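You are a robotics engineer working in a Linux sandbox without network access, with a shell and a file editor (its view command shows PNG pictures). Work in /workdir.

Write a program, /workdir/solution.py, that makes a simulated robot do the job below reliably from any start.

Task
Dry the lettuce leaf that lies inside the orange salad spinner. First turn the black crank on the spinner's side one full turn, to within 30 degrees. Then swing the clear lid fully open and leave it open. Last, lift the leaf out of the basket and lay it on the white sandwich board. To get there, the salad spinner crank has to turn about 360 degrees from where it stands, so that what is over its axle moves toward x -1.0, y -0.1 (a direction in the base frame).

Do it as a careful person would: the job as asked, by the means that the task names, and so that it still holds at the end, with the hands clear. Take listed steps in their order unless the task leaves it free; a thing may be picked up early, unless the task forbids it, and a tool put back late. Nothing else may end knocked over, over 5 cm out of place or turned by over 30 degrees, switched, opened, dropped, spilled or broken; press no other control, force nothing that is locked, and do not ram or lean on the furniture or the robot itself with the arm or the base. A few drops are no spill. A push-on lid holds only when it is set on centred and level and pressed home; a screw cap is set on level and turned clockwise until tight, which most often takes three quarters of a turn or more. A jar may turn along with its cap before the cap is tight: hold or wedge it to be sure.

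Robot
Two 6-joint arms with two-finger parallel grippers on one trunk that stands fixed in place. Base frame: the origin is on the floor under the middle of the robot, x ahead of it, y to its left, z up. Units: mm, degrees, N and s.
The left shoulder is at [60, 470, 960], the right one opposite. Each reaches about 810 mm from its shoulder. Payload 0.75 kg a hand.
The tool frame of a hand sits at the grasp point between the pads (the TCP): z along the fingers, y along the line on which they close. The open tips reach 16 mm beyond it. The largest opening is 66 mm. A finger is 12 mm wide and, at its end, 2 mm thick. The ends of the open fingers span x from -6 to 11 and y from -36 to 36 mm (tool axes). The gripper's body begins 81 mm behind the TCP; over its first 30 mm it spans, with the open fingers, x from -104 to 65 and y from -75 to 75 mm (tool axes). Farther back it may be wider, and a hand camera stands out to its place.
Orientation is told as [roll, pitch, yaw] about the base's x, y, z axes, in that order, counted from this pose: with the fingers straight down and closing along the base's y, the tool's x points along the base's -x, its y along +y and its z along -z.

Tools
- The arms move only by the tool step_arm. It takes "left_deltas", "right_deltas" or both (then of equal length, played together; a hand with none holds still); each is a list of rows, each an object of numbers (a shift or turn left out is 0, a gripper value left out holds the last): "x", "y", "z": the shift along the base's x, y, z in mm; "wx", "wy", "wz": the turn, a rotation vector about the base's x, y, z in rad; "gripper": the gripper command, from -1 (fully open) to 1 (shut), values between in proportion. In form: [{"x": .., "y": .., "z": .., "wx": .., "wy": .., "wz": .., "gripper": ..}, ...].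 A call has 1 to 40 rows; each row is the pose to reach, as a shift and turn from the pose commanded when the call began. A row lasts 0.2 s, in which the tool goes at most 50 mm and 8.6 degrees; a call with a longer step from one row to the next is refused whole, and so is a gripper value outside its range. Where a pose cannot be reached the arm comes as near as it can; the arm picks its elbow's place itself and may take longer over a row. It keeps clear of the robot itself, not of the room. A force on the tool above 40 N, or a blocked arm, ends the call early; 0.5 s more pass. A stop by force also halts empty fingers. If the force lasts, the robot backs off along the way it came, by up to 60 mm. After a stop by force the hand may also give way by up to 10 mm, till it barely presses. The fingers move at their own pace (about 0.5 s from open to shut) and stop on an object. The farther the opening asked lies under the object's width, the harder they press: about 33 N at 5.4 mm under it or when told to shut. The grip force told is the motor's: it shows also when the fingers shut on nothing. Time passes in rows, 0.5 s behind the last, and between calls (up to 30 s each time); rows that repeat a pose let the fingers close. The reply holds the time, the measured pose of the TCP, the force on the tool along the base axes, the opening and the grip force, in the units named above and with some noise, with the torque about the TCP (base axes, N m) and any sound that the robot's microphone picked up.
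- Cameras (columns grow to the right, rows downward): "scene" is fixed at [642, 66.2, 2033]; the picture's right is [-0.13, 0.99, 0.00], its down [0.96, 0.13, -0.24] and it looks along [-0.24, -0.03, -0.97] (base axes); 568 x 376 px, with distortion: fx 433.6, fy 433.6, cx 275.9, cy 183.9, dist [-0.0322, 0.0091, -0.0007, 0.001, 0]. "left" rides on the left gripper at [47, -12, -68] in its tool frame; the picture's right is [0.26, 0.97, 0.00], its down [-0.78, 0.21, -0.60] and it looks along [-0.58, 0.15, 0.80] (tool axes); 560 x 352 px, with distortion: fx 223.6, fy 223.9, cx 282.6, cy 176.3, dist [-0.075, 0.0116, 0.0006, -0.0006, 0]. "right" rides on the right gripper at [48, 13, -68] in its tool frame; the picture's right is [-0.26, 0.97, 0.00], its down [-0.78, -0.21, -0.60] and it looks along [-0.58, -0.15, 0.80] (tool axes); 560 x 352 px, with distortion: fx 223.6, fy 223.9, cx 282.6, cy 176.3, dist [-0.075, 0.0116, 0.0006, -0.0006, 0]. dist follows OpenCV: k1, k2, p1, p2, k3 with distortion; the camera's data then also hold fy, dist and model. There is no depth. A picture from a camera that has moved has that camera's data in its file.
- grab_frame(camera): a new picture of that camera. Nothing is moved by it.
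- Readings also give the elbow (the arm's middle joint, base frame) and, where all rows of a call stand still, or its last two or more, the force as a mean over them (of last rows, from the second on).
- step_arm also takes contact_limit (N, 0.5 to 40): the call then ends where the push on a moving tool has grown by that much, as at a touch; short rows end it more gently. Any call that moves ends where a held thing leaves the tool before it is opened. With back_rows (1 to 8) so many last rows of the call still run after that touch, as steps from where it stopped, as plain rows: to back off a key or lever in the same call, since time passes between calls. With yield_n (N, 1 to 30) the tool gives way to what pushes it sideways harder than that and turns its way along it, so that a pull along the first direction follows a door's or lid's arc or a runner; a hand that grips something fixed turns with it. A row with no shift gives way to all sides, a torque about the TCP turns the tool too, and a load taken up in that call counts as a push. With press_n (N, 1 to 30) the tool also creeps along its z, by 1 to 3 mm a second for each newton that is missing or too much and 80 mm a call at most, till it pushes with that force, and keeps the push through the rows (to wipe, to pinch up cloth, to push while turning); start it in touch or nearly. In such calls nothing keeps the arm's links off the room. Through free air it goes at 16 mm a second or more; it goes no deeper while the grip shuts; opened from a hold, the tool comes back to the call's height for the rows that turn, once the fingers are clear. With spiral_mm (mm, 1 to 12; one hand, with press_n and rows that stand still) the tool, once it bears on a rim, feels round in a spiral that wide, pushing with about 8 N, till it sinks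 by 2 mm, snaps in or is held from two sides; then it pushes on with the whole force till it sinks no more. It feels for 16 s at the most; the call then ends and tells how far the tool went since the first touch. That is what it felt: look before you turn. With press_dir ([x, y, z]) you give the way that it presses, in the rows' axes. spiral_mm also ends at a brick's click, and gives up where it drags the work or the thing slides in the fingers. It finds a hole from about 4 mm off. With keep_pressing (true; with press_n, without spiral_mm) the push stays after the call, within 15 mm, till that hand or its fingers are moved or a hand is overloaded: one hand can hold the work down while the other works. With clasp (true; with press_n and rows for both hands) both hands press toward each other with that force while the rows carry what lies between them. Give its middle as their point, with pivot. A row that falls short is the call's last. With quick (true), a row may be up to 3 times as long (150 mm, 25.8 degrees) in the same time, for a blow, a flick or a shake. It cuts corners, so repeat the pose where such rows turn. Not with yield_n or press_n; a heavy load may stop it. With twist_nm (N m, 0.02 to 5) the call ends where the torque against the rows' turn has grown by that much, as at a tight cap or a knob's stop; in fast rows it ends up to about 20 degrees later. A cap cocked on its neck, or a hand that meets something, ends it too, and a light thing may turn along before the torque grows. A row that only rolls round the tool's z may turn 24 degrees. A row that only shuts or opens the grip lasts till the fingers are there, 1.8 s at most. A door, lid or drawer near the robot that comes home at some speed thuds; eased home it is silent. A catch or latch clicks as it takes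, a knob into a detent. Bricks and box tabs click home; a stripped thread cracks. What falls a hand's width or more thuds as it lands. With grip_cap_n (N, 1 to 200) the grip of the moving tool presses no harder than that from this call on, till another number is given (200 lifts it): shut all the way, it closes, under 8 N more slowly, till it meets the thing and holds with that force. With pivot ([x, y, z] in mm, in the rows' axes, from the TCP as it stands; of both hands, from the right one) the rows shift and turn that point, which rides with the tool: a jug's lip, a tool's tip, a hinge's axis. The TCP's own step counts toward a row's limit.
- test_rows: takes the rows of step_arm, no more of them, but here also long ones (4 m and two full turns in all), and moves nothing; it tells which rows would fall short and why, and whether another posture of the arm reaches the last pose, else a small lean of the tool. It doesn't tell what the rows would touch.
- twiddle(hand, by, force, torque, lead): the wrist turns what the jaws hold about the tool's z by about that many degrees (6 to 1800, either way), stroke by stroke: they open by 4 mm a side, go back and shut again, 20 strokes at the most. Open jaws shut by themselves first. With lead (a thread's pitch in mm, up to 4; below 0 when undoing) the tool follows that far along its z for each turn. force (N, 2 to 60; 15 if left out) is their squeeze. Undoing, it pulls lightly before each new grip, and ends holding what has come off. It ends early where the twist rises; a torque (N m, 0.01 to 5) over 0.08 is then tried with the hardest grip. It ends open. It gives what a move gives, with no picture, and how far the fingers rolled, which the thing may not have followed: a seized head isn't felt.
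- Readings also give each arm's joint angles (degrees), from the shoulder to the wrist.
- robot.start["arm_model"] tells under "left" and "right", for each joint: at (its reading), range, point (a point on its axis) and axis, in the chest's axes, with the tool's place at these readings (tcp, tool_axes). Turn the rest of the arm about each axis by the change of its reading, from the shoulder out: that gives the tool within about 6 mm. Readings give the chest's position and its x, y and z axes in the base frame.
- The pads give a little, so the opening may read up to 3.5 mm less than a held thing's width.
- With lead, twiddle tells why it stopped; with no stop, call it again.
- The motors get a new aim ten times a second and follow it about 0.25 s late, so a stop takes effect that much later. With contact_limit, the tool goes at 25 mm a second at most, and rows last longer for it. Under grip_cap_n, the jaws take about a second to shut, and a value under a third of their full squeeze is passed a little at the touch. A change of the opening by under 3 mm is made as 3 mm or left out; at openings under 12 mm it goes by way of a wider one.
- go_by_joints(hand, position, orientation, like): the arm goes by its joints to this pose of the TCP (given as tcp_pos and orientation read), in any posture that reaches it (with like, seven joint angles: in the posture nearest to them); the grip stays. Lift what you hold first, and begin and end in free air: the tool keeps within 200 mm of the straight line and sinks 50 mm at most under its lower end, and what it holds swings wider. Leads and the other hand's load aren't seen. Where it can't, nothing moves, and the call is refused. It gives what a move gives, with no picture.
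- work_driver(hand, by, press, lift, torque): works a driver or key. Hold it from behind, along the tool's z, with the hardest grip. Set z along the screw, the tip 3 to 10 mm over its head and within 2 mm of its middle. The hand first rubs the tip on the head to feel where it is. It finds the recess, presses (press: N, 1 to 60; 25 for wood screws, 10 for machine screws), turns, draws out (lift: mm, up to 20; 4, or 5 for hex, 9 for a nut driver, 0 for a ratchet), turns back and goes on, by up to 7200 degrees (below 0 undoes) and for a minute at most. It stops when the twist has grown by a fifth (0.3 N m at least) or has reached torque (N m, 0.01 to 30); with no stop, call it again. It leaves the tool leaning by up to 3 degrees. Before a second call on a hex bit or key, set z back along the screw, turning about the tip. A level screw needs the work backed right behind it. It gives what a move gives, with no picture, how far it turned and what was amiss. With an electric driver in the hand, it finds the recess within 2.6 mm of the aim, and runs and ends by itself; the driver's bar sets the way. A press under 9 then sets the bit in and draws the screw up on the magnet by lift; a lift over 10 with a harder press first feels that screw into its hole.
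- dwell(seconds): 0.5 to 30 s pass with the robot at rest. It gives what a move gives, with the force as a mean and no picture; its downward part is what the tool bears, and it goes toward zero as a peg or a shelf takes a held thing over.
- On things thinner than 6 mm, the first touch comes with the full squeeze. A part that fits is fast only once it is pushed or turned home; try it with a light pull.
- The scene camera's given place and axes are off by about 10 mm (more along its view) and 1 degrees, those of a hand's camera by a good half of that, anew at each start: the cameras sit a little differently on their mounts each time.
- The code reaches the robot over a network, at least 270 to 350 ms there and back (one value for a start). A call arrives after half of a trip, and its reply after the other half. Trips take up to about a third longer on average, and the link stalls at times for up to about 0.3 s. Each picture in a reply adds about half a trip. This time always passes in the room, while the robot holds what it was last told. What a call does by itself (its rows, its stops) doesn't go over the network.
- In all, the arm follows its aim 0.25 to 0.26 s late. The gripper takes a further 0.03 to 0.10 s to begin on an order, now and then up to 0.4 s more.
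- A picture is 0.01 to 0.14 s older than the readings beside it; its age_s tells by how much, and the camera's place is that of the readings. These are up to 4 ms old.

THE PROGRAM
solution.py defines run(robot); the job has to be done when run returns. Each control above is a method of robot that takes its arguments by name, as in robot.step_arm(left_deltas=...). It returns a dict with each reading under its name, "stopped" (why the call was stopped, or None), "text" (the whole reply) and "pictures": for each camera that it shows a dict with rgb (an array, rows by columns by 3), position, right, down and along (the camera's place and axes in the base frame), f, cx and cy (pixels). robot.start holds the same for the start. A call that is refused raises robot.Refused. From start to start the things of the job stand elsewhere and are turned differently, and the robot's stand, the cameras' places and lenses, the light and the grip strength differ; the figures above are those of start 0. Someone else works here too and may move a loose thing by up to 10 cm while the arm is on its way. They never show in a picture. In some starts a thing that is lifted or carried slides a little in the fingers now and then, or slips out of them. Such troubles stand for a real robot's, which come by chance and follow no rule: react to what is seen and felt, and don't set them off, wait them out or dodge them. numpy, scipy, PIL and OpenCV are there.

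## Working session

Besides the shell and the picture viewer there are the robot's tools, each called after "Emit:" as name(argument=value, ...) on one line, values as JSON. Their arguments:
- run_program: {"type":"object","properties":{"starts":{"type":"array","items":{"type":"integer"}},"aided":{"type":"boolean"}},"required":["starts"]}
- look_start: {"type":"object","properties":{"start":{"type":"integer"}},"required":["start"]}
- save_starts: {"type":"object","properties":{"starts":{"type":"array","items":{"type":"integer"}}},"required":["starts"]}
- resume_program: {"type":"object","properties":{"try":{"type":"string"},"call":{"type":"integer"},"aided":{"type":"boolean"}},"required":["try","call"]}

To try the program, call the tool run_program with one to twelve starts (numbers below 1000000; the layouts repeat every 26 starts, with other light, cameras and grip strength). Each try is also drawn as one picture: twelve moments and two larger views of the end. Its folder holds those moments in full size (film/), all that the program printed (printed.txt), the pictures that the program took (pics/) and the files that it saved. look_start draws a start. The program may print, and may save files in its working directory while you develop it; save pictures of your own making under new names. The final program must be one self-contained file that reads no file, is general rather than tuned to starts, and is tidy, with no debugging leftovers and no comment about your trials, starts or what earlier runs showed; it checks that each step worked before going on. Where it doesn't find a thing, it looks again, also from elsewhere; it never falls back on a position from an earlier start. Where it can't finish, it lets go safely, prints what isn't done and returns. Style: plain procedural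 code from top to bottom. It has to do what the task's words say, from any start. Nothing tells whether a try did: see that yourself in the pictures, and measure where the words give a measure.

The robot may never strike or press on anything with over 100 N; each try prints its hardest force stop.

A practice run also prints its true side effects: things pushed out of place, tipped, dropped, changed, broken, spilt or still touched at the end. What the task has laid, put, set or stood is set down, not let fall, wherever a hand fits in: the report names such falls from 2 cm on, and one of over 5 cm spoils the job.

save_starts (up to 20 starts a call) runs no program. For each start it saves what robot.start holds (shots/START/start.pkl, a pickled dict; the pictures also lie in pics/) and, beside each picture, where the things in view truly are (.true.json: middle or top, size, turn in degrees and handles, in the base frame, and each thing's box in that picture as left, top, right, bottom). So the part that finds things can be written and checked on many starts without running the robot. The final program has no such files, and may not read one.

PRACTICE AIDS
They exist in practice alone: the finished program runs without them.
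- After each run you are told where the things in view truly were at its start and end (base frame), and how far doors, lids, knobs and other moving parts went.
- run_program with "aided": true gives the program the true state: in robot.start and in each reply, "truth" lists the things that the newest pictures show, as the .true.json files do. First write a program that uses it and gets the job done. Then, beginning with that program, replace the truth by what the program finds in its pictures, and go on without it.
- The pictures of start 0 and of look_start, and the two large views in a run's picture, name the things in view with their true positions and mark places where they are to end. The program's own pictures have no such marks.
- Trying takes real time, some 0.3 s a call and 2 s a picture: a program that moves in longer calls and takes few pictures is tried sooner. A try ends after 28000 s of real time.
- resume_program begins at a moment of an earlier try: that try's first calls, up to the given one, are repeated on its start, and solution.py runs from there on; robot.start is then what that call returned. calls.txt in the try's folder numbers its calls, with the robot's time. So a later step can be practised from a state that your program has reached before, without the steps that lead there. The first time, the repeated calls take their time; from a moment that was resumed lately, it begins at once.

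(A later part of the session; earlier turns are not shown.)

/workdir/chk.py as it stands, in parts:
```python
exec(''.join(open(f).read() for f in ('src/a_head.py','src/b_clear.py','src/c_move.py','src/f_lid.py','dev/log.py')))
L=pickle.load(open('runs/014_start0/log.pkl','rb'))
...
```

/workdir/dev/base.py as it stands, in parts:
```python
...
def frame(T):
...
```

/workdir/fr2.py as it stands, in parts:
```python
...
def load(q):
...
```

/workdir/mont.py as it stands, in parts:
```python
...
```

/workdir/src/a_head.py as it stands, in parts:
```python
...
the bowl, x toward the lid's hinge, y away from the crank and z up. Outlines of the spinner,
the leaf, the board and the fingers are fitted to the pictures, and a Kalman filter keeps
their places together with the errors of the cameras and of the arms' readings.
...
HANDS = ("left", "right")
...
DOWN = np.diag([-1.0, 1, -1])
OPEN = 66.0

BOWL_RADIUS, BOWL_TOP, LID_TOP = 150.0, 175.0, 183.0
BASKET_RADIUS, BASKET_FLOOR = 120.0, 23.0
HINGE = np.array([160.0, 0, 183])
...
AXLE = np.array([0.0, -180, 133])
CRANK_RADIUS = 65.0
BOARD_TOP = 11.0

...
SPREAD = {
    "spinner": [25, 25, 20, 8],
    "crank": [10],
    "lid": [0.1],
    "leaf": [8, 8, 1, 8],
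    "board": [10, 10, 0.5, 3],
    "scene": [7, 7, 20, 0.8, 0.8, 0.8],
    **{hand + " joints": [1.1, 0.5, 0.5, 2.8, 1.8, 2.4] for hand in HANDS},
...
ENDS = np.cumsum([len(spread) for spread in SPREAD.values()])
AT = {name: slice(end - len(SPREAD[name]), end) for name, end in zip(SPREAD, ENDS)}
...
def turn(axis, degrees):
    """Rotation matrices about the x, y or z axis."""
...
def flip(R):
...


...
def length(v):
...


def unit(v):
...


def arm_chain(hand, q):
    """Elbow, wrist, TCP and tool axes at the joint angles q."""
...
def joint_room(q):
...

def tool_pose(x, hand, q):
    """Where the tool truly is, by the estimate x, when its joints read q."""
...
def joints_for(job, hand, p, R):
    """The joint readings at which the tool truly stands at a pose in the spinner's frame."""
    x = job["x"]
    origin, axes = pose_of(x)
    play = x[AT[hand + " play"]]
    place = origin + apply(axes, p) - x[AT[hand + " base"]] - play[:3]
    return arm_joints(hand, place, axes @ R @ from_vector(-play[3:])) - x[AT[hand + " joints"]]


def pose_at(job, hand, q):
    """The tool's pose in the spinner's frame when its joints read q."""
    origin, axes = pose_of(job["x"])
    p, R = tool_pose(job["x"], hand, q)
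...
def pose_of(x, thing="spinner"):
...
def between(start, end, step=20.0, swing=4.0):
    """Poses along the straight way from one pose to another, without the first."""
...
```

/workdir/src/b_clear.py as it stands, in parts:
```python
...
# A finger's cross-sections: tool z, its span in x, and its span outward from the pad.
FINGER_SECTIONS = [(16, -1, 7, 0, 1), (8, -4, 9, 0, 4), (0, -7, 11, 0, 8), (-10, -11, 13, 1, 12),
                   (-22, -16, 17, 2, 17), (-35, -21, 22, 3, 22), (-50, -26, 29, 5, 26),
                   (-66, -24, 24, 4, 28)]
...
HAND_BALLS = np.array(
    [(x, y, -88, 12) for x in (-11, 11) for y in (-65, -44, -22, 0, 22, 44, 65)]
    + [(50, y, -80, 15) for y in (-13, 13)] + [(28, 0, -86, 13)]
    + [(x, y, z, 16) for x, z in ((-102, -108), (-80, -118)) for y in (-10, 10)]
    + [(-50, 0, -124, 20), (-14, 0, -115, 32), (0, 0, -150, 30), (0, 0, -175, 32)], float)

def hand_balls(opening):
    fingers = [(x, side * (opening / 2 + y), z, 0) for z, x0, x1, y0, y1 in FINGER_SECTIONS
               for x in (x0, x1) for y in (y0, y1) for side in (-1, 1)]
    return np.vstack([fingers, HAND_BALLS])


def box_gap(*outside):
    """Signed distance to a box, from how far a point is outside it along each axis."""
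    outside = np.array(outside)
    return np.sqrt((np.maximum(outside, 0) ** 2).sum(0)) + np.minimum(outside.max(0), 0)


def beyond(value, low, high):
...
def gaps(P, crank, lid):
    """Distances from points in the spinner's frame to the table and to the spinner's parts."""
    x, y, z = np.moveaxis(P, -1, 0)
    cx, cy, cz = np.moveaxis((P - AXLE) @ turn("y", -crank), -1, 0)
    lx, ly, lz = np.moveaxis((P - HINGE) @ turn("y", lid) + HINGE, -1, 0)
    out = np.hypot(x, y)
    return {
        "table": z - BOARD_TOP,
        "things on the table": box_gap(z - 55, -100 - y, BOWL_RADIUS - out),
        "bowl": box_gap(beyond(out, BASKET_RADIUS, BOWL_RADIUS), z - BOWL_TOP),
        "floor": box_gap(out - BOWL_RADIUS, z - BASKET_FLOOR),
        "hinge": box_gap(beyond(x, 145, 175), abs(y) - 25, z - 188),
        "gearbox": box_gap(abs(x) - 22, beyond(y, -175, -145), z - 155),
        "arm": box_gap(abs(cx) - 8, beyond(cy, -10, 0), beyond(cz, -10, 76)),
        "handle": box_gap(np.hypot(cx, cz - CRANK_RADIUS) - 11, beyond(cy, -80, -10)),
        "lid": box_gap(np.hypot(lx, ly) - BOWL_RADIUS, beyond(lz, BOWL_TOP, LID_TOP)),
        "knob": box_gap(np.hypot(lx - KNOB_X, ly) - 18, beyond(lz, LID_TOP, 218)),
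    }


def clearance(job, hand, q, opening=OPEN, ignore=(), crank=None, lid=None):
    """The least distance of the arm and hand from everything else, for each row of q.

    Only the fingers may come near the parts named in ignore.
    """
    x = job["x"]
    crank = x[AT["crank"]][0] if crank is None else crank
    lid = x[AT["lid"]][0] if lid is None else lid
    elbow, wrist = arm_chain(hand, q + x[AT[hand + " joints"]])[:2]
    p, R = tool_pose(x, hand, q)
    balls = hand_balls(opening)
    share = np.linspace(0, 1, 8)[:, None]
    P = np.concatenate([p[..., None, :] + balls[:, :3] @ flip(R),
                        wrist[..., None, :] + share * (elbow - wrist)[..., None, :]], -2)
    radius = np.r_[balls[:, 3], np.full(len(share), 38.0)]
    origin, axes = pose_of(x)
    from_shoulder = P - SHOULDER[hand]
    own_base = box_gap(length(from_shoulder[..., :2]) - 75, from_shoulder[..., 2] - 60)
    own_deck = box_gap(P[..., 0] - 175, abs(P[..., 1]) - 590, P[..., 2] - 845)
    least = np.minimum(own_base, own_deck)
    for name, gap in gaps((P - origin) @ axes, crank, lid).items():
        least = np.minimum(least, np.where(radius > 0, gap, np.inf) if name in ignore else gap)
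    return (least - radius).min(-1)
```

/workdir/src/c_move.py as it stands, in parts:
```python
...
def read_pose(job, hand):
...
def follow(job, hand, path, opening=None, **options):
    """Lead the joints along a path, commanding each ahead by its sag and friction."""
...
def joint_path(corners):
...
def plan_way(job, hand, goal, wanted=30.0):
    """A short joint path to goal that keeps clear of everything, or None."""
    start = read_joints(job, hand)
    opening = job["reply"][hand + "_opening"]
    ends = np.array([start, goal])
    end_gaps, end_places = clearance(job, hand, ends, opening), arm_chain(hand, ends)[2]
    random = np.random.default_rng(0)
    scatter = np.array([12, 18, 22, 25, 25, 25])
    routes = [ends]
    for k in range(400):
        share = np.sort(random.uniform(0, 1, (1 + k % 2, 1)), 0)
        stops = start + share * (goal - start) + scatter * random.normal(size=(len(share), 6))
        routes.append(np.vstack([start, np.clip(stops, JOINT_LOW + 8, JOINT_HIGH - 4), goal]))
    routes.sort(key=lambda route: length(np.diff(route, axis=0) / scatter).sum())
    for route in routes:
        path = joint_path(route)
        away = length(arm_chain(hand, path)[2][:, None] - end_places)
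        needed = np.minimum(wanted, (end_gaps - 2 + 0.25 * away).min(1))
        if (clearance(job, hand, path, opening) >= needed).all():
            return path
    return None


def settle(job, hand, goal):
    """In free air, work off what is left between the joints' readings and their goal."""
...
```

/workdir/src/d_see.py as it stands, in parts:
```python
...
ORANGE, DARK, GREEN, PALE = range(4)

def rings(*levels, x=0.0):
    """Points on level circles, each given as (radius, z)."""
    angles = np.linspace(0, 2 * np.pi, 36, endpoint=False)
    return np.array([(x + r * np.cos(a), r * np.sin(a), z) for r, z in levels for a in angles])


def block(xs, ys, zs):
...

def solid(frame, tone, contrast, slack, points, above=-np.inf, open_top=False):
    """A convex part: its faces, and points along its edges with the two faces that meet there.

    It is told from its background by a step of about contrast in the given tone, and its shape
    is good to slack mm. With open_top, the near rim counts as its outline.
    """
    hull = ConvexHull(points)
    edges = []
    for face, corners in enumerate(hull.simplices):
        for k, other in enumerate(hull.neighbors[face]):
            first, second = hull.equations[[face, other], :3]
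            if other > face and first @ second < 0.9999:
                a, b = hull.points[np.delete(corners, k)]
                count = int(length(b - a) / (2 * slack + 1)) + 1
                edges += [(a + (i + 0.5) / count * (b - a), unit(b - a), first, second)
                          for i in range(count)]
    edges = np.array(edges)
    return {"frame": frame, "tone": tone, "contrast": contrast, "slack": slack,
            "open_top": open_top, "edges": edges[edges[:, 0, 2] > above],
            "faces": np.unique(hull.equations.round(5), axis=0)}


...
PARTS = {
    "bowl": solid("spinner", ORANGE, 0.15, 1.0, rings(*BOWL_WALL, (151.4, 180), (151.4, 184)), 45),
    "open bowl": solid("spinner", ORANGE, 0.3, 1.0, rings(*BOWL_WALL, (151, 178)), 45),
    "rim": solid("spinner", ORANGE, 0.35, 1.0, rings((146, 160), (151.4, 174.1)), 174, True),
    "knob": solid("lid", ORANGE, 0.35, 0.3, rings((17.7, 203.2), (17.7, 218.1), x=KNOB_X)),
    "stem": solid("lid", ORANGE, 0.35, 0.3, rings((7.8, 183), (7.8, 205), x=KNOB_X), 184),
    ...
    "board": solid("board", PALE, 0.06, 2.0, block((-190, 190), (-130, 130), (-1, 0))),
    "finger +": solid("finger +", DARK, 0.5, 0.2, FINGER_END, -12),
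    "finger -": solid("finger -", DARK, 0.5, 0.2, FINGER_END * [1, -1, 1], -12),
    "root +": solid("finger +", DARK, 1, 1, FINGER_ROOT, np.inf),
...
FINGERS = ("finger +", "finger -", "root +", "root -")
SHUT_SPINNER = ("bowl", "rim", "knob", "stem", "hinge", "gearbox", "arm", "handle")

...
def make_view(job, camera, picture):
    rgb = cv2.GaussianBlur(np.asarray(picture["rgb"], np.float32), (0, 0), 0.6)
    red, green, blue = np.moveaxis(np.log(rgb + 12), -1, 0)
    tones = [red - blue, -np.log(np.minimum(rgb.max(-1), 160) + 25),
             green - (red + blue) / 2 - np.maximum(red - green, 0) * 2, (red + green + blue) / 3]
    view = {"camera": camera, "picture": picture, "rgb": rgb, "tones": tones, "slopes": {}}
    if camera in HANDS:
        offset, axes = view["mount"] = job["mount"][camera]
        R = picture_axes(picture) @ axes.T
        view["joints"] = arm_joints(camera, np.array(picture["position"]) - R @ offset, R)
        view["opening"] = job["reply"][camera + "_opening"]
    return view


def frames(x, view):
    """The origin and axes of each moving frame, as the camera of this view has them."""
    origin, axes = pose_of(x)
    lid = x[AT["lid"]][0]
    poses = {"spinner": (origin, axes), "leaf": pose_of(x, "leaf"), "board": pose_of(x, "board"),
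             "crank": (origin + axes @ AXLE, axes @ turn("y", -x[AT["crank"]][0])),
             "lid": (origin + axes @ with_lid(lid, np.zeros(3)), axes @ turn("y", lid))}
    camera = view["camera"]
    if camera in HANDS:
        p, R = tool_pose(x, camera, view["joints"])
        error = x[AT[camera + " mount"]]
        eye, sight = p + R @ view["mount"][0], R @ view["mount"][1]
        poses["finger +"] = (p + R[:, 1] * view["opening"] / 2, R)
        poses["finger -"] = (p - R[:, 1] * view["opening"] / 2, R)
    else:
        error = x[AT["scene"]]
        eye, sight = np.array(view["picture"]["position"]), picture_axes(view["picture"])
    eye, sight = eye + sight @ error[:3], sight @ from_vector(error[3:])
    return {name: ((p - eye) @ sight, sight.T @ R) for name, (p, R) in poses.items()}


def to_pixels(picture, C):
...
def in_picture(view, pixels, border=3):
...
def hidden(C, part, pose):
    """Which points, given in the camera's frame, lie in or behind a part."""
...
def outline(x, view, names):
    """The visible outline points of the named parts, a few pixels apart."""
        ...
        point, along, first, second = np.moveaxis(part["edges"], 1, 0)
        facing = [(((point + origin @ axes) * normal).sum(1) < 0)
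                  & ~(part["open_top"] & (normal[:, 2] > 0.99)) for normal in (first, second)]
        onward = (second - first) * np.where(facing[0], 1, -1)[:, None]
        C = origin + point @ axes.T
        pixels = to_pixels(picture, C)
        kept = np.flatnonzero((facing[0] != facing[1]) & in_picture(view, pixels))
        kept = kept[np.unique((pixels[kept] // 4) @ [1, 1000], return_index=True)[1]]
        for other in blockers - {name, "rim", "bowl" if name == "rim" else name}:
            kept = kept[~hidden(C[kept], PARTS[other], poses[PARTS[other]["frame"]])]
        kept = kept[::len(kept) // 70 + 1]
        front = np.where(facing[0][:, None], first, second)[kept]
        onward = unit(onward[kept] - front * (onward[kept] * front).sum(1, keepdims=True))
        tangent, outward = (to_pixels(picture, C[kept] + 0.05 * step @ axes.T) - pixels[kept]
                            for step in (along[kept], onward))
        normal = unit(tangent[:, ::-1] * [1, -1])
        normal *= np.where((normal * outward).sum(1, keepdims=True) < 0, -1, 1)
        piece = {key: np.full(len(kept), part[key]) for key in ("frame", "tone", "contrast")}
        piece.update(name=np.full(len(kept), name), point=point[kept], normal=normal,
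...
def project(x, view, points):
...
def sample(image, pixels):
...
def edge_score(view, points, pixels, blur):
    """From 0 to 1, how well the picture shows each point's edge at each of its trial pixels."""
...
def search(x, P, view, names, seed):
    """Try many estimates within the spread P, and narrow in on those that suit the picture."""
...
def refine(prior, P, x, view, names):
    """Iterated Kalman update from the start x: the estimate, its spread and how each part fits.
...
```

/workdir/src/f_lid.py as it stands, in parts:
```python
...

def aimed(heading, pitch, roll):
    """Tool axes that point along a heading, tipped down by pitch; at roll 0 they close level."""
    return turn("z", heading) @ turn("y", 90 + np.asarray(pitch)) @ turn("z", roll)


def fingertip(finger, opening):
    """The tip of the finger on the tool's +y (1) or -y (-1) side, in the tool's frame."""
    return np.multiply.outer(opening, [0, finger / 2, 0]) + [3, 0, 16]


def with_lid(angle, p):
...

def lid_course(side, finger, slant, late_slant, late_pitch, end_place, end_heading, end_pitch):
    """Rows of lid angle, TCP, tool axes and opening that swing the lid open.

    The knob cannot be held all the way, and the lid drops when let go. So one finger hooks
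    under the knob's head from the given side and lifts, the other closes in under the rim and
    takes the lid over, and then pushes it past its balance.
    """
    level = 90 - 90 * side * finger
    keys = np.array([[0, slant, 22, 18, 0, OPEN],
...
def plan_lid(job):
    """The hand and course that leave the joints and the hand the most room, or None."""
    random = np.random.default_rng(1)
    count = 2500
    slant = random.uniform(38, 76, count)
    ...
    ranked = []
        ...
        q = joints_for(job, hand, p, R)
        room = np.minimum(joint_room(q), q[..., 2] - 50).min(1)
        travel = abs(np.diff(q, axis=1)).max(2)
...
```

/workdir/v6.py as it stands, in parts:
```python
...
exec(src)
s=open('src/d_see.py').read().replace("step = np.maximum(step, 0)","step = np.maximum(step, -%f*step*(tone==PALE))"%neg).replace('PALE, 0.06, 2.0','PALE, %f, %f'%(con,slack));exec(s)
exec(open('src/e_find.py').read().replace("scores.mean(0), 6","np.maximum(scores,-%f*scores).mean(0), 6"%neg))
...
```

```bash
cd /workdir && python3 mont.py m.png 3 1 runs/014_start6/pics/031_scene.png runs/014_start15/pics/031_scene.png runs/015_start15/pics/042_scene.png runs/014_start6/pics/0{15,27,30}_right.png
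```

```text
(no output)
```

View /workdir/m.png

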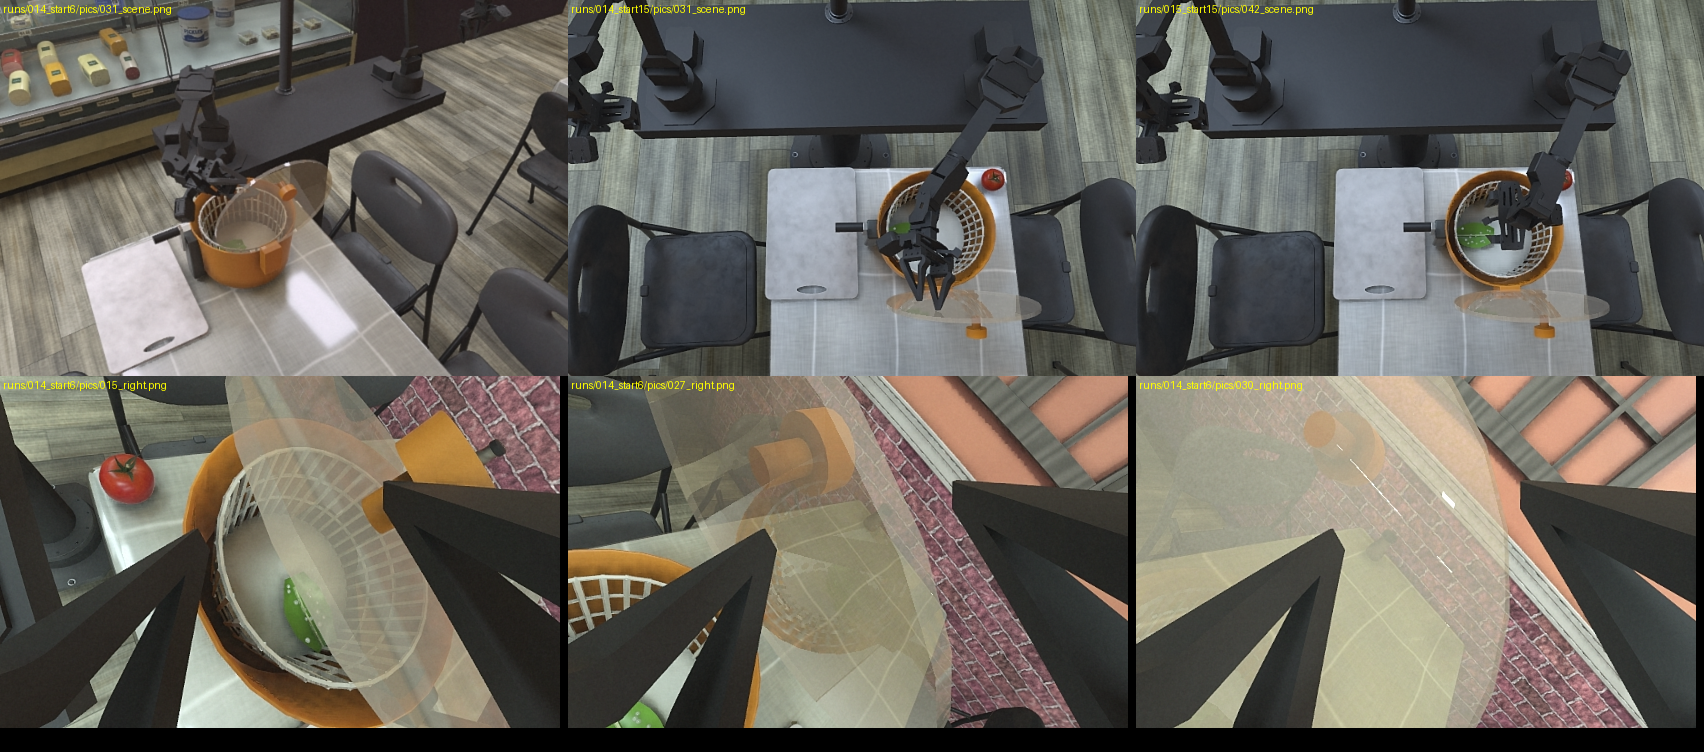

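```bash
cd /workdir && python3 - <<'EOF'
s=open('src/a_head.py').read()
s=s.replace('''    "spinner": [25, 25, 20, 8],
    "crank": [10],
    "lid": [0.1],
    "leaf": [8, 8, 1, 8],
    "board": [10, 10, 0.5, 3],
''','''    "spinner": [1, 1, 20, 1],
    "crank": [10],
    "lid": [0.1],
    "leaf": [1, 1, 1, 1],
    "board": [1, 1, 0.5, 1],
''')
s=s.replace("150.0, 175.0, 183.0","151.0, 175.0, 184.0").replace("120.0, 23.0","113.0, 23.0")
s=s.replace("BOARD_TOP = 11.0","BOARD_HALF, BOARD_TOP = np.array([190.0, 130]), 11.0\nLEAF_HALF = np.array([50.0, 30, 7])")
f=open('src/f_lid.py').read()
a=f.index('def aimed');b=f.index('def lid_course')
helpers=f[a:b].replace("[3, 0, 16]","[3.6, finger, 16]")
open('src/f_lid.py','w').write(f[:a]+f[b:].replace("0, 191]","0, 191.5]"))
d=open('src/d_see.py').read()
a=d.index('def rings');b=d.index('def solid')
s+=helpers+d[a:b];d=d[:a]+d[b:]
open('src/a_head.py','w').write(s)

a=d.index('    origin, axes = pose_of(x)\n    lid');b=d.index('    camera = view["camera"]\n    if camera in HANDS:\n        p, R')
d=d[:a]+'''    origin, axes = pose_of(x)
    lid = x[AT["lid"]][0]
    poses = {"spinner": (np.zeros(3), np.eye(3)),
             "crank": (AXLE, turn("y", -x[AT["crank"]][0])),
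             "lid": (with_lid(lid, np.zeros(3)), turn("y", lid)),
             "leaf": pose_of(x, "leaf"), "board": pose_of(x, "board")}
    poses = {name: (origin + axes @ p, axes @ R) for name, (p, R) in poses.items()}
    poses["base"] = (np.zeros(3), np.eye(3))
'''+d[b:]
d=d.replace('''"tones": tones, "slopes": {}}
''','''"tones": tones, "slopes": {},
            "arms": [arm_balls(job, hand, read_joints(job, hand))
                     for hand in HANDS if hand != camera]}
''')
d=d.replace('''        for other in blockers - {name, "rim", "bowl" if name == "rim" else name}:
            kept = kept[~hidden(C[kept], PARTS[other], poses[PARTS[other]["frame"]])]
''','''        for other in blockers - {name, "rim", {"rim": "bowl", "leaf": "open bowl"}.get(name)}:
            kept = kept[~hidden(C[kept], PARTS[other], poses[PARTS[other]["frame"]])]
        for centres, radii in view["arms"]:
            centres = poses["base"][0] + centres @ poses["base"][1].T
            ahead = np.clip(unit(C[kept]) @ centres.T, 0, length(C[kept])[:, None])
            aside = length(ahead[..., None] * unit(C[kept])[:, None] - centres)
            kept = kept[(aside > radii + 12).all(1)]
''')
d=d.replace('''SHUT_SPINNER = ("bowl", "rim", "knob", "stem", "hinge", "gearbox", "arm", "handle")''','''FITTINGS = ("knob", "stem", "hinge", "gearbox", "arm", "handle")


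def spinner_parts(x):
    return FITTINGS + (("open bowl",) if x[AT["lid"]][0] > 3 else ("bowl", "rim"))''')
open('src/d_see.py','w').write(d)

c=open('src/b_clear.py').read()
a=c.index('FINGER_SECTIONS =');b=c.index('# Balls')
c=c[:a]+'''FINGER_SECTIONS = [(16, -1, 9, 0, 2), (8, -4, 10, 0, 5), (0, -7, 12, 1, 9), (-10, -10, 14, 1, 13),
                   (-22, -15, 17, 2, 18), (-35, -21, 22, 3, 23), (-50, -26, 29, 5, 27),
                   (-66, -24, 24, 4, 28)]
'''+c[b:]
a=c.index('def hand_balls');b=c.index('def box_gap')
c=c[:a]+'''def arm_balls(job, hand, q):
    """Centres in the base frame, and radii, of balls that cover the arm, the hand and its load.

    The open fingers and the load are points of radius 0.
    """
    fingers = [(x, side * (OPEN / 2 + y), z) for z, x0, x1, y0, y1 in FINGER_SECTIONS
               for x in (x0, x1) for y in (y0, y1) for side in (-1, 1)]
    points = np.vstack([fingers, job["load"][hand]])
    elbow, wrist = arm_chain(hand, q + job["x"][AT[hand + " joints"]])[:2]
    p, R = tool_pose(job["x"], hand, q)
    share = np.linspace(0, 1, 8)[:, None]
    centres = np.concatenate([p[..., None, :] + np.vstack([points, HAND_BALLS[:, :3]]) @ flip(R),
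                              wrist[..., None, :] + share * (elbow - wrist)[..., None, :]], -2)
    return centres, np.r_[np.zeros(len(points)), HAND_BALLS[:, 3], np.full(len(share), 38.0)]


'''+c[b:]
c=c.replace("def clearance(job, hand, q, opening=OPEN, ignore","def clearance(job, hand, q, ignore")
a=c.index('    elbow, wrist = arm_chain(hand, q + x[');b=c.index('    origin, axes = pose_of(x)')
c=c[:a]+'    P, radius = arm_balls(job, hand, q)\n'+c[b:]
c=c.replace('abs(x) - 22, beyond(y, -175, -145), z - 155','abs(x) - 24, beyond(y, -173, -142), z - 161').replace("beyond(cy, -10, 0), beyond(cz, -10, 76)","beyond(cy, -8, 2), beyond(cz, -10, 77)").replace("- 11, beyond(cy, -80, -10)","- 12, beyond(cy, -77, -7)")
open('src/b_clear.py','w').write(c)
m=open('src/c_move.py').read()
m=m.replace('    opening = job["reply"][hand + "_opening"]\n','').replace("ends, opening)","ends)").replace("path, opening) >=","path) >=")
m+='''def travel(job, hand, goal):
    """Go to joint angles by a clear way; after a stop, plan again from there."""
    for _ in range(3):
        path = plan_way(job, hand, goal)
        if path is None:
            path = plan_way(job, hand, goal, 12.0)
        if path is None:
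            return False
        if follow(job, hand, path):
            settle(job, hand, goal)
            return True
    return False


def glide(job, hand, p, R, step=12.0):
    """Go straight to a pose in the spinner's frame, by step mm a row."""
    path = joints_for(job, hand, *between(read_pose(job, hand), (p, R), step))
    return joint_room(path).min() > -6 and follow(job, hand, path)


def set_grip(job, hand, opening, force=GENTLE):
    """Work the fingers with the arm at rest, and return the opening they came to."""
    rows = [{"gripper": 1 - 2 * opening / OPEN}]
    job["reply"] = job["robot"].step_arm(**{hand + "_deltas": rows}, grip_cap_n=force)
    return job["reply"][hand + "_opening"]


def park(job, hand):
    home = job["home"][hand]
    return abs(read_joints(job, hand) - home).max() < 5 or travel(job, hand, home)


def ease(q):
    """How far the joints are from their limits and the elbow from being stretched."""
    return np.minimum(joint_room(q), q[..., 2] - 48)


'''
open('src/c_move.py','w').write(m)
s=open('src/a_head.py').read().replace("OPEN = 66.0\n","OPEN = 66.0\nGENTLE, FIRM = 3.5, 10.0\n");open('src/a_head.py','w').write(s)
f=open('src/f_lid.py').read().replace("np.minimum(joint_room(q), q[..., 2] - 50).min(1)","ease(q).min(1)");open('src/g_lid.py','w').write(f)
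EOF
rm src/f_lid.py
cat > src/e_find.py <<'EOF'
# ---------------------------------------------------------------- finding things

def loosened(P, name, spread):
    """The covariance P with more doubt about one thing."""
    P = P.copy()
    P[AT[name], AT[name]] += np.diag(np.square(spread))
    return P


def guessed(x, name, value):
    x = x.copy()
    x[AT[name]] = value
    return x


def doubt(job, name, spread):
    job["P"] = loosened(job["P"], name, spread)


def assume(job, name, value, spread):
    """Replace all that is known about one thing."""
    job["x"][AT[name]] = value
    job["P"][AT[name]] = job["P"][:, AT[name]] = 0
    doubt(job, name, spread)


def fit(x, P, view, names, searches=2):
    """The best of a direct fit and some searches."""
    starts = [x] + [search(x, P, view, names, seed) for seed in range(searches)]
    return max((refine(x, P, start, view, names) for start in starts), key=lambda r: r["merit"])


def share(result, *names):
    """The share of these parts' outline that a fit has found in the picture."""
    good, seen = sum(result["fits"][name] for name in names)
    return good / (seen + 3)


def accept(job, result):
    job["x"], job["P"] = result["x"], result["P"]


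def take_view(job, camera):
    """A new picture; a hand camera's mount is checked against the fingers that it shows."""
    view = make_view(job, camera, job["robot"].grab_frame(camera=camera)["pictures"][camera])
    if camera in HANDS:
        play = camera + " play"
        kept = np.exp(-length(view["joints"] - job["last look"][camera]) / 60)
        job["last look"][camera] = view["joints"]
        job["x"][AT[play]] *= kept
        job["P"][AT[play]] *= kept
        job["P"][:, AT[play]] *= kept
        doubt(job, play, np.sqrt(1 - kept**2) * np.array(SPREAD[play]))
        result = fit(job["x"], job["P"], view, FINGERS)
        if min(share(result, "finger +"), share(result, "finger -")) > 0.6:
            accept(job, result)
    return view


def track(job, view, extra=()):
    """Update the estimate from a view and return the fit; None if the spinner was not seen."""
    names = spinner_parts(job["x"]) + extra
    result = fit(job["x"], loosened(job["P"], "spinner", [0.5, 0.5, 0, 0.15]), view, names)
    if share(result, *names) < 0.7:
        moved = fit(job["x"], loosened(job["P"], "spinner", [25, 25, 0, 8]), view, names, 3)
        if moved["merit"] > result["merit"] + 12 and share(moved, *names) > 0.6:
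            result = moved
    if share(result, *names) < 0.5 and view["camera"] == "scene":
        result = find_spinner(job, view) or result
    if share(result, *names) < 0.42:
        return None
    accept(job, result)
    return result


def look(job, hand, extra=()):
    """Track with the scene camera and then with a hand's, and return the hand's fit."""
    track(job, take_view(job, "scene"))
    return track(job, take_view(job, hand), extra)


def points_at(x, view, frame, pixels, height):
    """Where the rays through some pixels meet a level plane of a frame."""
    picture = view["picture"]
    lens = np.array([[picture["f"], 0, picture["cx"]],
                     [0, picture.get("fy", picture["f"]), picture["cy"]], [0, 0, 1]])
    flat = cv2.undistortPoints(np.array(pixels, float)[:, None], lens,
                               np.array(picture.get("dist", np.zeros(5)), float))[:, 0]
    origin, axes = frames(x, view)[frame]
    eye, rays = -origin @ axes, np.c_[flat, np.ones(len(flat))] @ axes
    return eye + rays * (height - eye[2]) / np.minimum(rays[:, 2:], -1e-3)


def flat_scores(x, view, frame, places, edge, outward, part):
    """The signed contrast at each point of a level outline, for many places (x, y, z, turn)."""
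    origin, axes = frames(x, view)[frame]
    R = flip(turn("z", places[:, 3]))
    on, off = (to_pixels(view["picture"], origin + (places[:, None, :3] + points @ R) @ axes.T)
               for points in (edge, edge + outward))
    smooth = cv2.GaussianBlur(view["tones"][PARTS[part]["tone"]], (0, 0), 1.0)
    step = 2.5 * unit(off - on)
    jump = sample(smooth, on - step) - sample(smooth, on + step)
    return np.where(in_picture(view, on), jump / np.hypot(jump, PARTS[part]["contrast"]), 0.2)


def best_places(places, scores, count, apart):
    chosen = []
    for _ in range(count):
        chosen.append(places[scores.argmax()])
        scores = np.where(length(places - chosen[-1]) < apart, -np.inf, scores)
    return chosen


def best_guesses(guesses, view, names, count):
    """The estimates whose outlines lie nearest to edges in the picture."""
    merits = []
    for x in guesses:
        points = outline(x, view, names)
        score = edge_score(view, points, project(x, view, points)[:, None], 3)[:, 0]
        merits.append((score / np.sqrt(points["count"] + 20)).sum())
    return [guesses[k] for k in np.argsort(merits)[-count:]]


def find_spinner(job, view):
    """Search a whole picture for the bowl's round top, then for its turn: a fit, or None."""
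    x, names = job["x"], spinner_parts(job["x"])
    rows, columns = view["rgb"].shape[:2]
    grid = np.mgrid[0:columns:3, 0:rows:3].reshape(2, -1).T
    tops = points_at(x, view, "base", grid[::len(grid) // 32000 + 1], pose_of(x)[0][2] + LID_TOP)
    places = np.c_[tops - [0, 0, LID_TOP], np.zeros(len(tops))][length(tops[:, :2]) < 1300]
    if not len(places):
        return None
    rim, within = (abs(flat_scores(x, view, "base", places, rings((radius, LID_TOP)),
                                   rings((1, 0)), "bowl")) for radius in (BOWL_RADIUS, 60))
    P = loosened(job["P"], "spinner", [15, 15, 0, 6])
    results = []
    for place in best_places(places, (rim - 0.6 * within).mean(1), 5, 40):
        turned = [guessed(x, "spinner", place + [0, 0, 0, a]) for a in range(-180, 180, 8)]
        results += [fit(guess, P, view, names, 1) for guess in best_guesses(turned, view, names, 2)]
    result = max(results, key=lambda r: sum(share(r, name) for name in names))
    found = share(result, *names) > 0.55 and share(result, *FITTINGS) > 0.45
    return result if found else None


def find_board(job, view):
    """Search the table beside the crank for the board's rectangle."""
    x = job["x"]
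    places = np.mgrid[-200:251:9, -480:-230:9, 0:1, -27:28:3].reshape(4, -1).T
    places = places + [0, 0, BOARD_TOP, 0]
    steps = np.linspace(-0.85, 0.85, 14)
    edge = np.vstack([block(steps, (-1, 1), (0,)), block((-1, 1), steps, (0,))])
    scores = flat_scores(x, view, "spinner", places, edge * [*BOARD_HALF, 0], np.trunc(edge),
                         "board")
    P = loosened(job["P"], "board", [8, 8, 0, 3])
    results = [fit(guessed(x, "board", place), P, view, spinner_parts(x) + ("board",), 1)
               for place in best_places(places, scores.mean(1), 6, 15) + [x[AT["board"]]]]
    result = max(results, key=lambda r: share(r, "board"))
    if share(result, "board") < 0.6:
        return False
    assume(job, "board", result["x"][AT["board"]], SPREAD["board"])
    return True


def board_margin(x, points):
    """How far inside the board's edge points of the spinner's frame lie."""
    origin, axes = pose_of(x, "board")
    return (BOARD_HALF - abs((points - origin) @ axes)[..., :2]).min(-1)


def ground(x, point):
    """The height of what lies under a point: the basket's floor, the board or the table."""
    if length(point[:2]) < BASKET_RADIUS:
        return BASKET_FLOOR
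    return BOARD_TOP if board_margin(x, point) > 0 else 0.0


def find_leaf(job, view):
    """Fit the leaf's outline to each green patch near the spinner, and keep the best."""
    x = job["x"]
    green = cv2.GaussianBlur(view["tones"][GREEN], (0, 0), 1.5)
    mask = (green > np.median(green).clip(0, 0.15) + 0.2).astype(np.uint8)
    stats, middles = cv2.connectedComponentsWithStats(mask)[2:]
    P = loosened(job["P"], "leaf", [10, 10, 0, 10])
    results = []
    for k in 1 + np.argsort(-stats[1:, cv2.CC_STAT_AREA])[:4]:
        point = points_at(x, view, "spinner", middles[[k]], BASKET_FLOOR)[0]
        point = points_at(x, view, "spinner", middles[[k]], ground(x, point) + LEAF_HALF[2])[0]
        if stats[k, cv2.CC_STAT_AREA] > 25 and length(point) < 700:
            turned = [guessed(x, "leaf", [*point, a]) for a in range(0, 180, 15)]
            results += [fit(guess, P, view, ("leaf",))
                        for guess in best_guesses(turned, view, ("leaf",), 2)]
    results = [result for result in results if share(result, "leaf") > 0.55]
    if results:
        accept(job, max(results, key=lambda r: r["merit"]))
    return bool(results)


def overlook(job, hand, target, distance, steep=50, seed=0):
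    """Park the other hand, and bring this one's camera to look down on a target."""
    random = np.random.default_rng(seed)
    R = aimed(*random.uniform([-180, 20, -180], [180, 90, 180], (8000, 3)).T)
    offset, axes = job["mount"][hand]
    sight = R @ axes @ unit(np.array([0, -0.3, 1]))
    q = joints_for(job, hand, target - distance * sight - R @ offset, R)
    q = q[(ease(q) > 8) & (-sight[:, 2] > np.sin(np.radians(steep)))]
    q = q[np.argsort(length(q - read_joints(job, hand)))[:200]]
    q = q[clearance(job, hand, q) > 45]
    other = HANDS[hand == "left"]
    return len(q) > 0 and park(job, other) and travel(job, hand, q[0])


def survey(job, hand):
    """Have a hand's camera find the spinner from above, from other places if need be."""
    for seed, (distance, steep) in enumerate(((300, 50), (260, 65), (340, 35))):
        if overlook(job, hand, np.array([-20, -70, LID_TOP]), distance, steep, seed):
            track(job, take_view(job, "scene"))
            view = take_view(job, hand)
            result = track(job, view) or find_spinner(job, view)
            if result:
                accept(job, result)
                job["hand"] = hand
                return True
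    return False


def locate_spinner(job):
    """Find the spinner for the first time: in the scene, or else with the hands' cameras."""
    for camera, swing in (("scene", 0), ("scene", 0), ("left", -35), ("right", 35),
                          ("left", 30), ("right", -30)):
        if swing:
            follow(job, camera, joint_path([read_joints(job, camera),
                                            job["home"][camera] + [swing, 0, -20, 0, 0, 0]]))
        result = find_spinner(job, take_view(job, camera))
        if result:
            accept(job, result)
            return True
    return False


EOF
cat > src/f_crank.py <<'EOF'
# ---------------------------------------------------------------- the crank

STAND_OFF = 48.0


def stroke_poses(start, sweeps, R, carry):
    """Tool poses that hold the handle while the crank turns on from start by each of sweeps.

    The handle does not spin on its pin, so the tool turns along by the share carry.
    """
    p = AXLE + turn("y", -start - sweeps) @ [0, -50, CRANK_RADIUS]
    return p, turn("y", -carry * sweeps) @ R


def plan_stroke(job, wanted):
    """The hand, tool axes, carry and sweep of the best next stroke, or None."""
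    start = job["x"][AT["crank"]][0]
    sweeps = np.linspace(0, wanted / np.ceil(wanted / 125), 13)
    lean, swing, roll, carry = np.mgrid[-40:91:10, -180:180:10, -90:91:180, 0.5:1.1:0.25].reshape(4, -1)
    first = turn("y", -swing) @ turn("x", lean) @ DOWN @ turn("z", roll)
    p, R = stroke_poses(start, sweeps, first[:, None], carry[:, None])
    options = []
    for hand in HANDS:
        on, off = (joints_for(job, hand, p - back * R[..., 2], R) for back in (0, STAND_OFF))
        room = np.minimum(ease(on), ease(off))
        room[:, 1:][abs(np.diff(on, axis=1)).max(2) > 2.2 * sweeps[1]] = -1
        room = np.minimum.accumulate(room, 1)
        usable = np.flatnonzero(room[:, 2] > 0)
        gap = clearance(job, hand, on[usable], ("handle",), start + sweeps)
        gap = np.minimum.accumulate(gap, 1)
        detour = abs(off[:, 0] - read_joints(job, hand)).max(1)
        for k, free in zip(usable, gap):
            for end in np.flatnonzero((room[k] > 0) & (free > 9))[2:]:
                merit = (sweeps[end] * carry[k] + 2 * min(room[k, end], 14)
                         + 1.5 * min(free[end], 20) - 0.12 * detour[k]
                         + 25 * (hand == job["hand"]))
                options.append((merit, hand, k, end))
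    if not options:
        return None
    _, hand, k, end = max(options)
    return hand, first[k], carry[k], sweeps[end]


def make_stroke(job, hand, first, carry, sweep, goal):
    """Take the handle, turn the crank on by sweep but not past goal, and let go again."""
    p, R = stroke_poses(job["x"][AT["crank"]][0], 0, first, carry)
    if not travel(job, hand, joints_for(job, hand, p - STAND_OFF * R[:, 2], R)):
        return False
    seen = look(job, hand)
    p, R = stroke_poses(job["x"][AT["crank"]][0], 0, first, carry)
    if not seen or length(p - STAND_OFF * R[:, 2] - read_pose(job, hand)[0]) > 22:
        return False
    turned = False
    if glide(job, hand, p, R, 8):
        track(job, take_view(job, hand))
        start = job["x"][AT["crank"]][0]
        sweep = goal - start if goal - start < sweep + 6 else sweep
        p, R = stroke_poses(start, np.linspace(0, sweep, int(abs(sweep) / 3.5) + 2), first, carry)
        if glide(job, hand, p[0], R[0]) and 15 < set_grip(job, hand, 0, FIRM) < 32:
            turned = follow(job, hand, joints_for(job, hand, p, R))
            x, _, z = (read_pose(job, hand)[0] - AXLE) @ turn("y", -start)
            assume(job, "crank", start + np.degrees(np.arctan2(-x, z)), [4])
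    set_grip(job, hand, OPEN, FIRM)
    doubt(job, "spinner", [3, 3, 0, 1])
    p, R = read_pose(job, hand)
    glide(job, hand, p - STAND_OFF * R[:, 2], R)
    return bool(look(job, hand)) and turned


def turn_crank(job):
    """Turn the crank once round, stroke by stroke, measuring its angle after each."""
    stroke = plan_stroke(job, 360)
    if not stroke or not survey(job, stroke[0]):
        return False
    goal = job["x"][AT["crank"]][0] + 360
    for _ in range(20):
        wanted = goal - job["x"][AT["crank"]][0]
        stroke = wanted > 6 and plan_stroke(job, wanted)
        if not stroke:
            break
        if stroke[0] != job["hand"] or not make_stroke(job, *stroke, goal):
            doubt(job, "crank", [5])
            if not survey(job, stroke[0]):
                return False
    return abs(goal - job["x"][AT["crank"]][0]) < 25


EOF
cat > p1.py <<'EOF'
exec(open('vd.py').read())
L=pickle.load(open('stands.pkl','rb'))
HOME=np.array([0,-19.3,90.9,0,108.8,0])
def read_joints(job,h): return job['q'][h]
def fake(i):
    job={'x':np.zeros(ENDS[-1]),'q':{h:HOME for h in HANDS},'load':{h:np.zeros((0,3)) for h in HANDS},'hand':None};job['x'][:4]=L[i]['sp'];job['x'][AT['board']]=np.r_[L[i]['board'],L[i]['byaw']];return job
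IDS=[0,1,2,4,5,6,9,10,13,16,19,25,26,31,34,66,69,86]
if __name__=='__main__':
  for i in IDS:
    job=fake(i);a=0;out=[];t=time.time()
    while a<354:
        s=plan_stroke(job,360-a)
        if not s: out.append('STUCK at %d'%a);break
        h,R,c,sw=s;job['hand']=h;p,RR=stroke_poses(a,np.linspace(0,sw,9),R,c);q=joints_for(job,h,p-STAND_OFF*RR[...,2],RR);w=plan_way(job,h,q[0])
        out.append('%s %.0f c%.2f lean%.0f x%+.0f e%.0f w%s'%(h[0],sw,c,np.degrees(np.arcsin(R[1,2])),np.sign(R[1,0]),ease(joints_for(job,h,p,RR)).min(),None if w is None else len(w)))
        a+=sw;job['x'][4]=a;job['q'][h]=q[-1]
    print(i,L[i]['sp'][:2].round(),' | '.join(out),'%.1fs'%(time.time()-t))
EOF
python3 p1.py
```

```text
0 [470. 101.] r 120 c1.00 lean80 x-1 e18 w21 | r 120 c1.00 lean50 x+1 e19 w32 | r 120 c1.00 lean70 x+1 e15 w12 1.6s
1 [513. 292.] r 110 c1.00 lean80 x+1 e13 w19 | r 115 c1.00 lean70 x-1 e2 w20 | r 68 c1.00 lean60 x+1 e3 w20 | r 68 c1.00 lean70 x+1 e11 wNone 1.6s
2 [483. 149.] r 120 c1.00 lean70 x-1 e15 w21 | r 100 c1.00 lean60 x-1 e10 w23 | r 70 c1.00 lean60 x+1 e15 w23 | r 70 c1.00 lean70 x+1 e18 w3 2.1s
4 [493. 319.] r 110 c1.00 lean80 x+1 e13 w19 | r 115 c1.00 lean70 x-1 e2 w19 | r 68 c1.00 lean70 x+1 e1 w23 | r 68 c1.00 lean70 x+1 e11 wNone 1.6s
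5 [ 425. -612.] r 90 c1.00 lean0 x+1 e24 w15 | r 82 c1.00 lean0 x+1 e24 wNone | r 94 c1.00 lean20 x+1 e9 w14 | r 94 c1.00 lean10 x+1 e17 w15 1.4s
6 [ 439. -576.] r 100 c1.00 lean0 x+1 e19 w14 | r 72 c1.00 lean10 x+1 e28 w26 | r 94 c1.00 lean20 x+1 e11 w14 | r 94 c1.00 lean10 x+1 e20 w16 1.2s
9 [548. 322.] r 120 c1.00 lean90 x+1 e3 w22 | r 70 c1.00 lean70 x-1 e1 w15 | l 64 c1.00 lean20 x+1 e2 w26 | l 106 c0.75 lean10 x+1 e5 w11 1.0s
10 [ 476. -146.] r 120 c1.00 lean90 x+1 e19 w17 | r 120 c1.00 lean50 x+1 e28 w30 | r 120 c1.00 lean80 x+1 e15 w12 1.8s
13 [ 471. -108.] r 120 c1.00 lean80 x-1 e17 w20 | r 120 c1.00 lean50 x+1 e28 w30 | r 120 c1.00 lean80 x+1 e19 w13 1.9s
16 [456. 360.] l 80 c1.00 lean0 x+1 e17 w15 | l 78 c1.00 lean0 x+1 e22 w20 | l 101 c0.75 lean20 x+1 e10 w14 | l 101 c1.00 lean0 x+1 e15 w15 1.2s
19 [467. 181.] r 120 c1.00 lean90 x+1 e14 w19 | r 100 c1.00 lean70 x-1 e9 w23 | r 70 c1.00 lean60 x+1 e13 w27 | r 70 c1.00 lean70 x+1 e15 w4 1.9s
25 [ 497. -313.] r 100 c1.00 lean50 x+1 e24 w15 | r 87 c1.00 lean30 x+1 e22 w22 | r 87 c1.00 lean50 x+1 e17 w17 | r 87 c1.00 lean50 x+1 e18 w22 2.3s
26 [449. 300.] r 120 c1.00 lean90 x+1 e7 w21 | r 90 c1.00 lean70 x-1 e1 w21 | r 75 c1.00 lean60 x+1 e4 w24 | r 75 c1.00 lean60 x+1 e7 w13 1.4s
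31 [ 507. -268.] r 120 c1.00 lean80 x+1 e15 w17 | r 120 c1.00 lean50 x+1 e21 w26 | r 120 c1.00 lean60 x+1 e19 w25 1.7s
34 [256. 883.] l 100 c1.00 lean30 x+1 e24 w15 | l 79 c1.00 lean30 x+1 e26 w21 | l 90 c1.00 lean30 x+1 e15 w9 | l 90 c1.00 lean40 x+1 e22 w16 1.4s
66 [436. 723.] l 80 c1.00 lean0 x+1 e16 w13 | l 70 c1.00 lean0 x+1 e18 w21 | l 105 c0.75 lean20 x+1 e2 w14 | l 96 c1.00 lean10 x+1 e3 w11 | l 9 c1.00 lean10 x+1 e18 w6 1.2s
69 [ 461. -105.] r 120 c1.00 lean80 x-1 e16 w19 | r 120 c1.00 lean50 x+1 e30 w30 | r 120 c1.00 lean80 x+1 e18 w13 2.3s
86 [438. 104.] r 120 c1.00 lean80 x-1 e18 w20 | r 120 c1.00 lean50 x+1 e19 w35 | r 120 c1.00 lean70 x+1 e17 w12 1.9s
```

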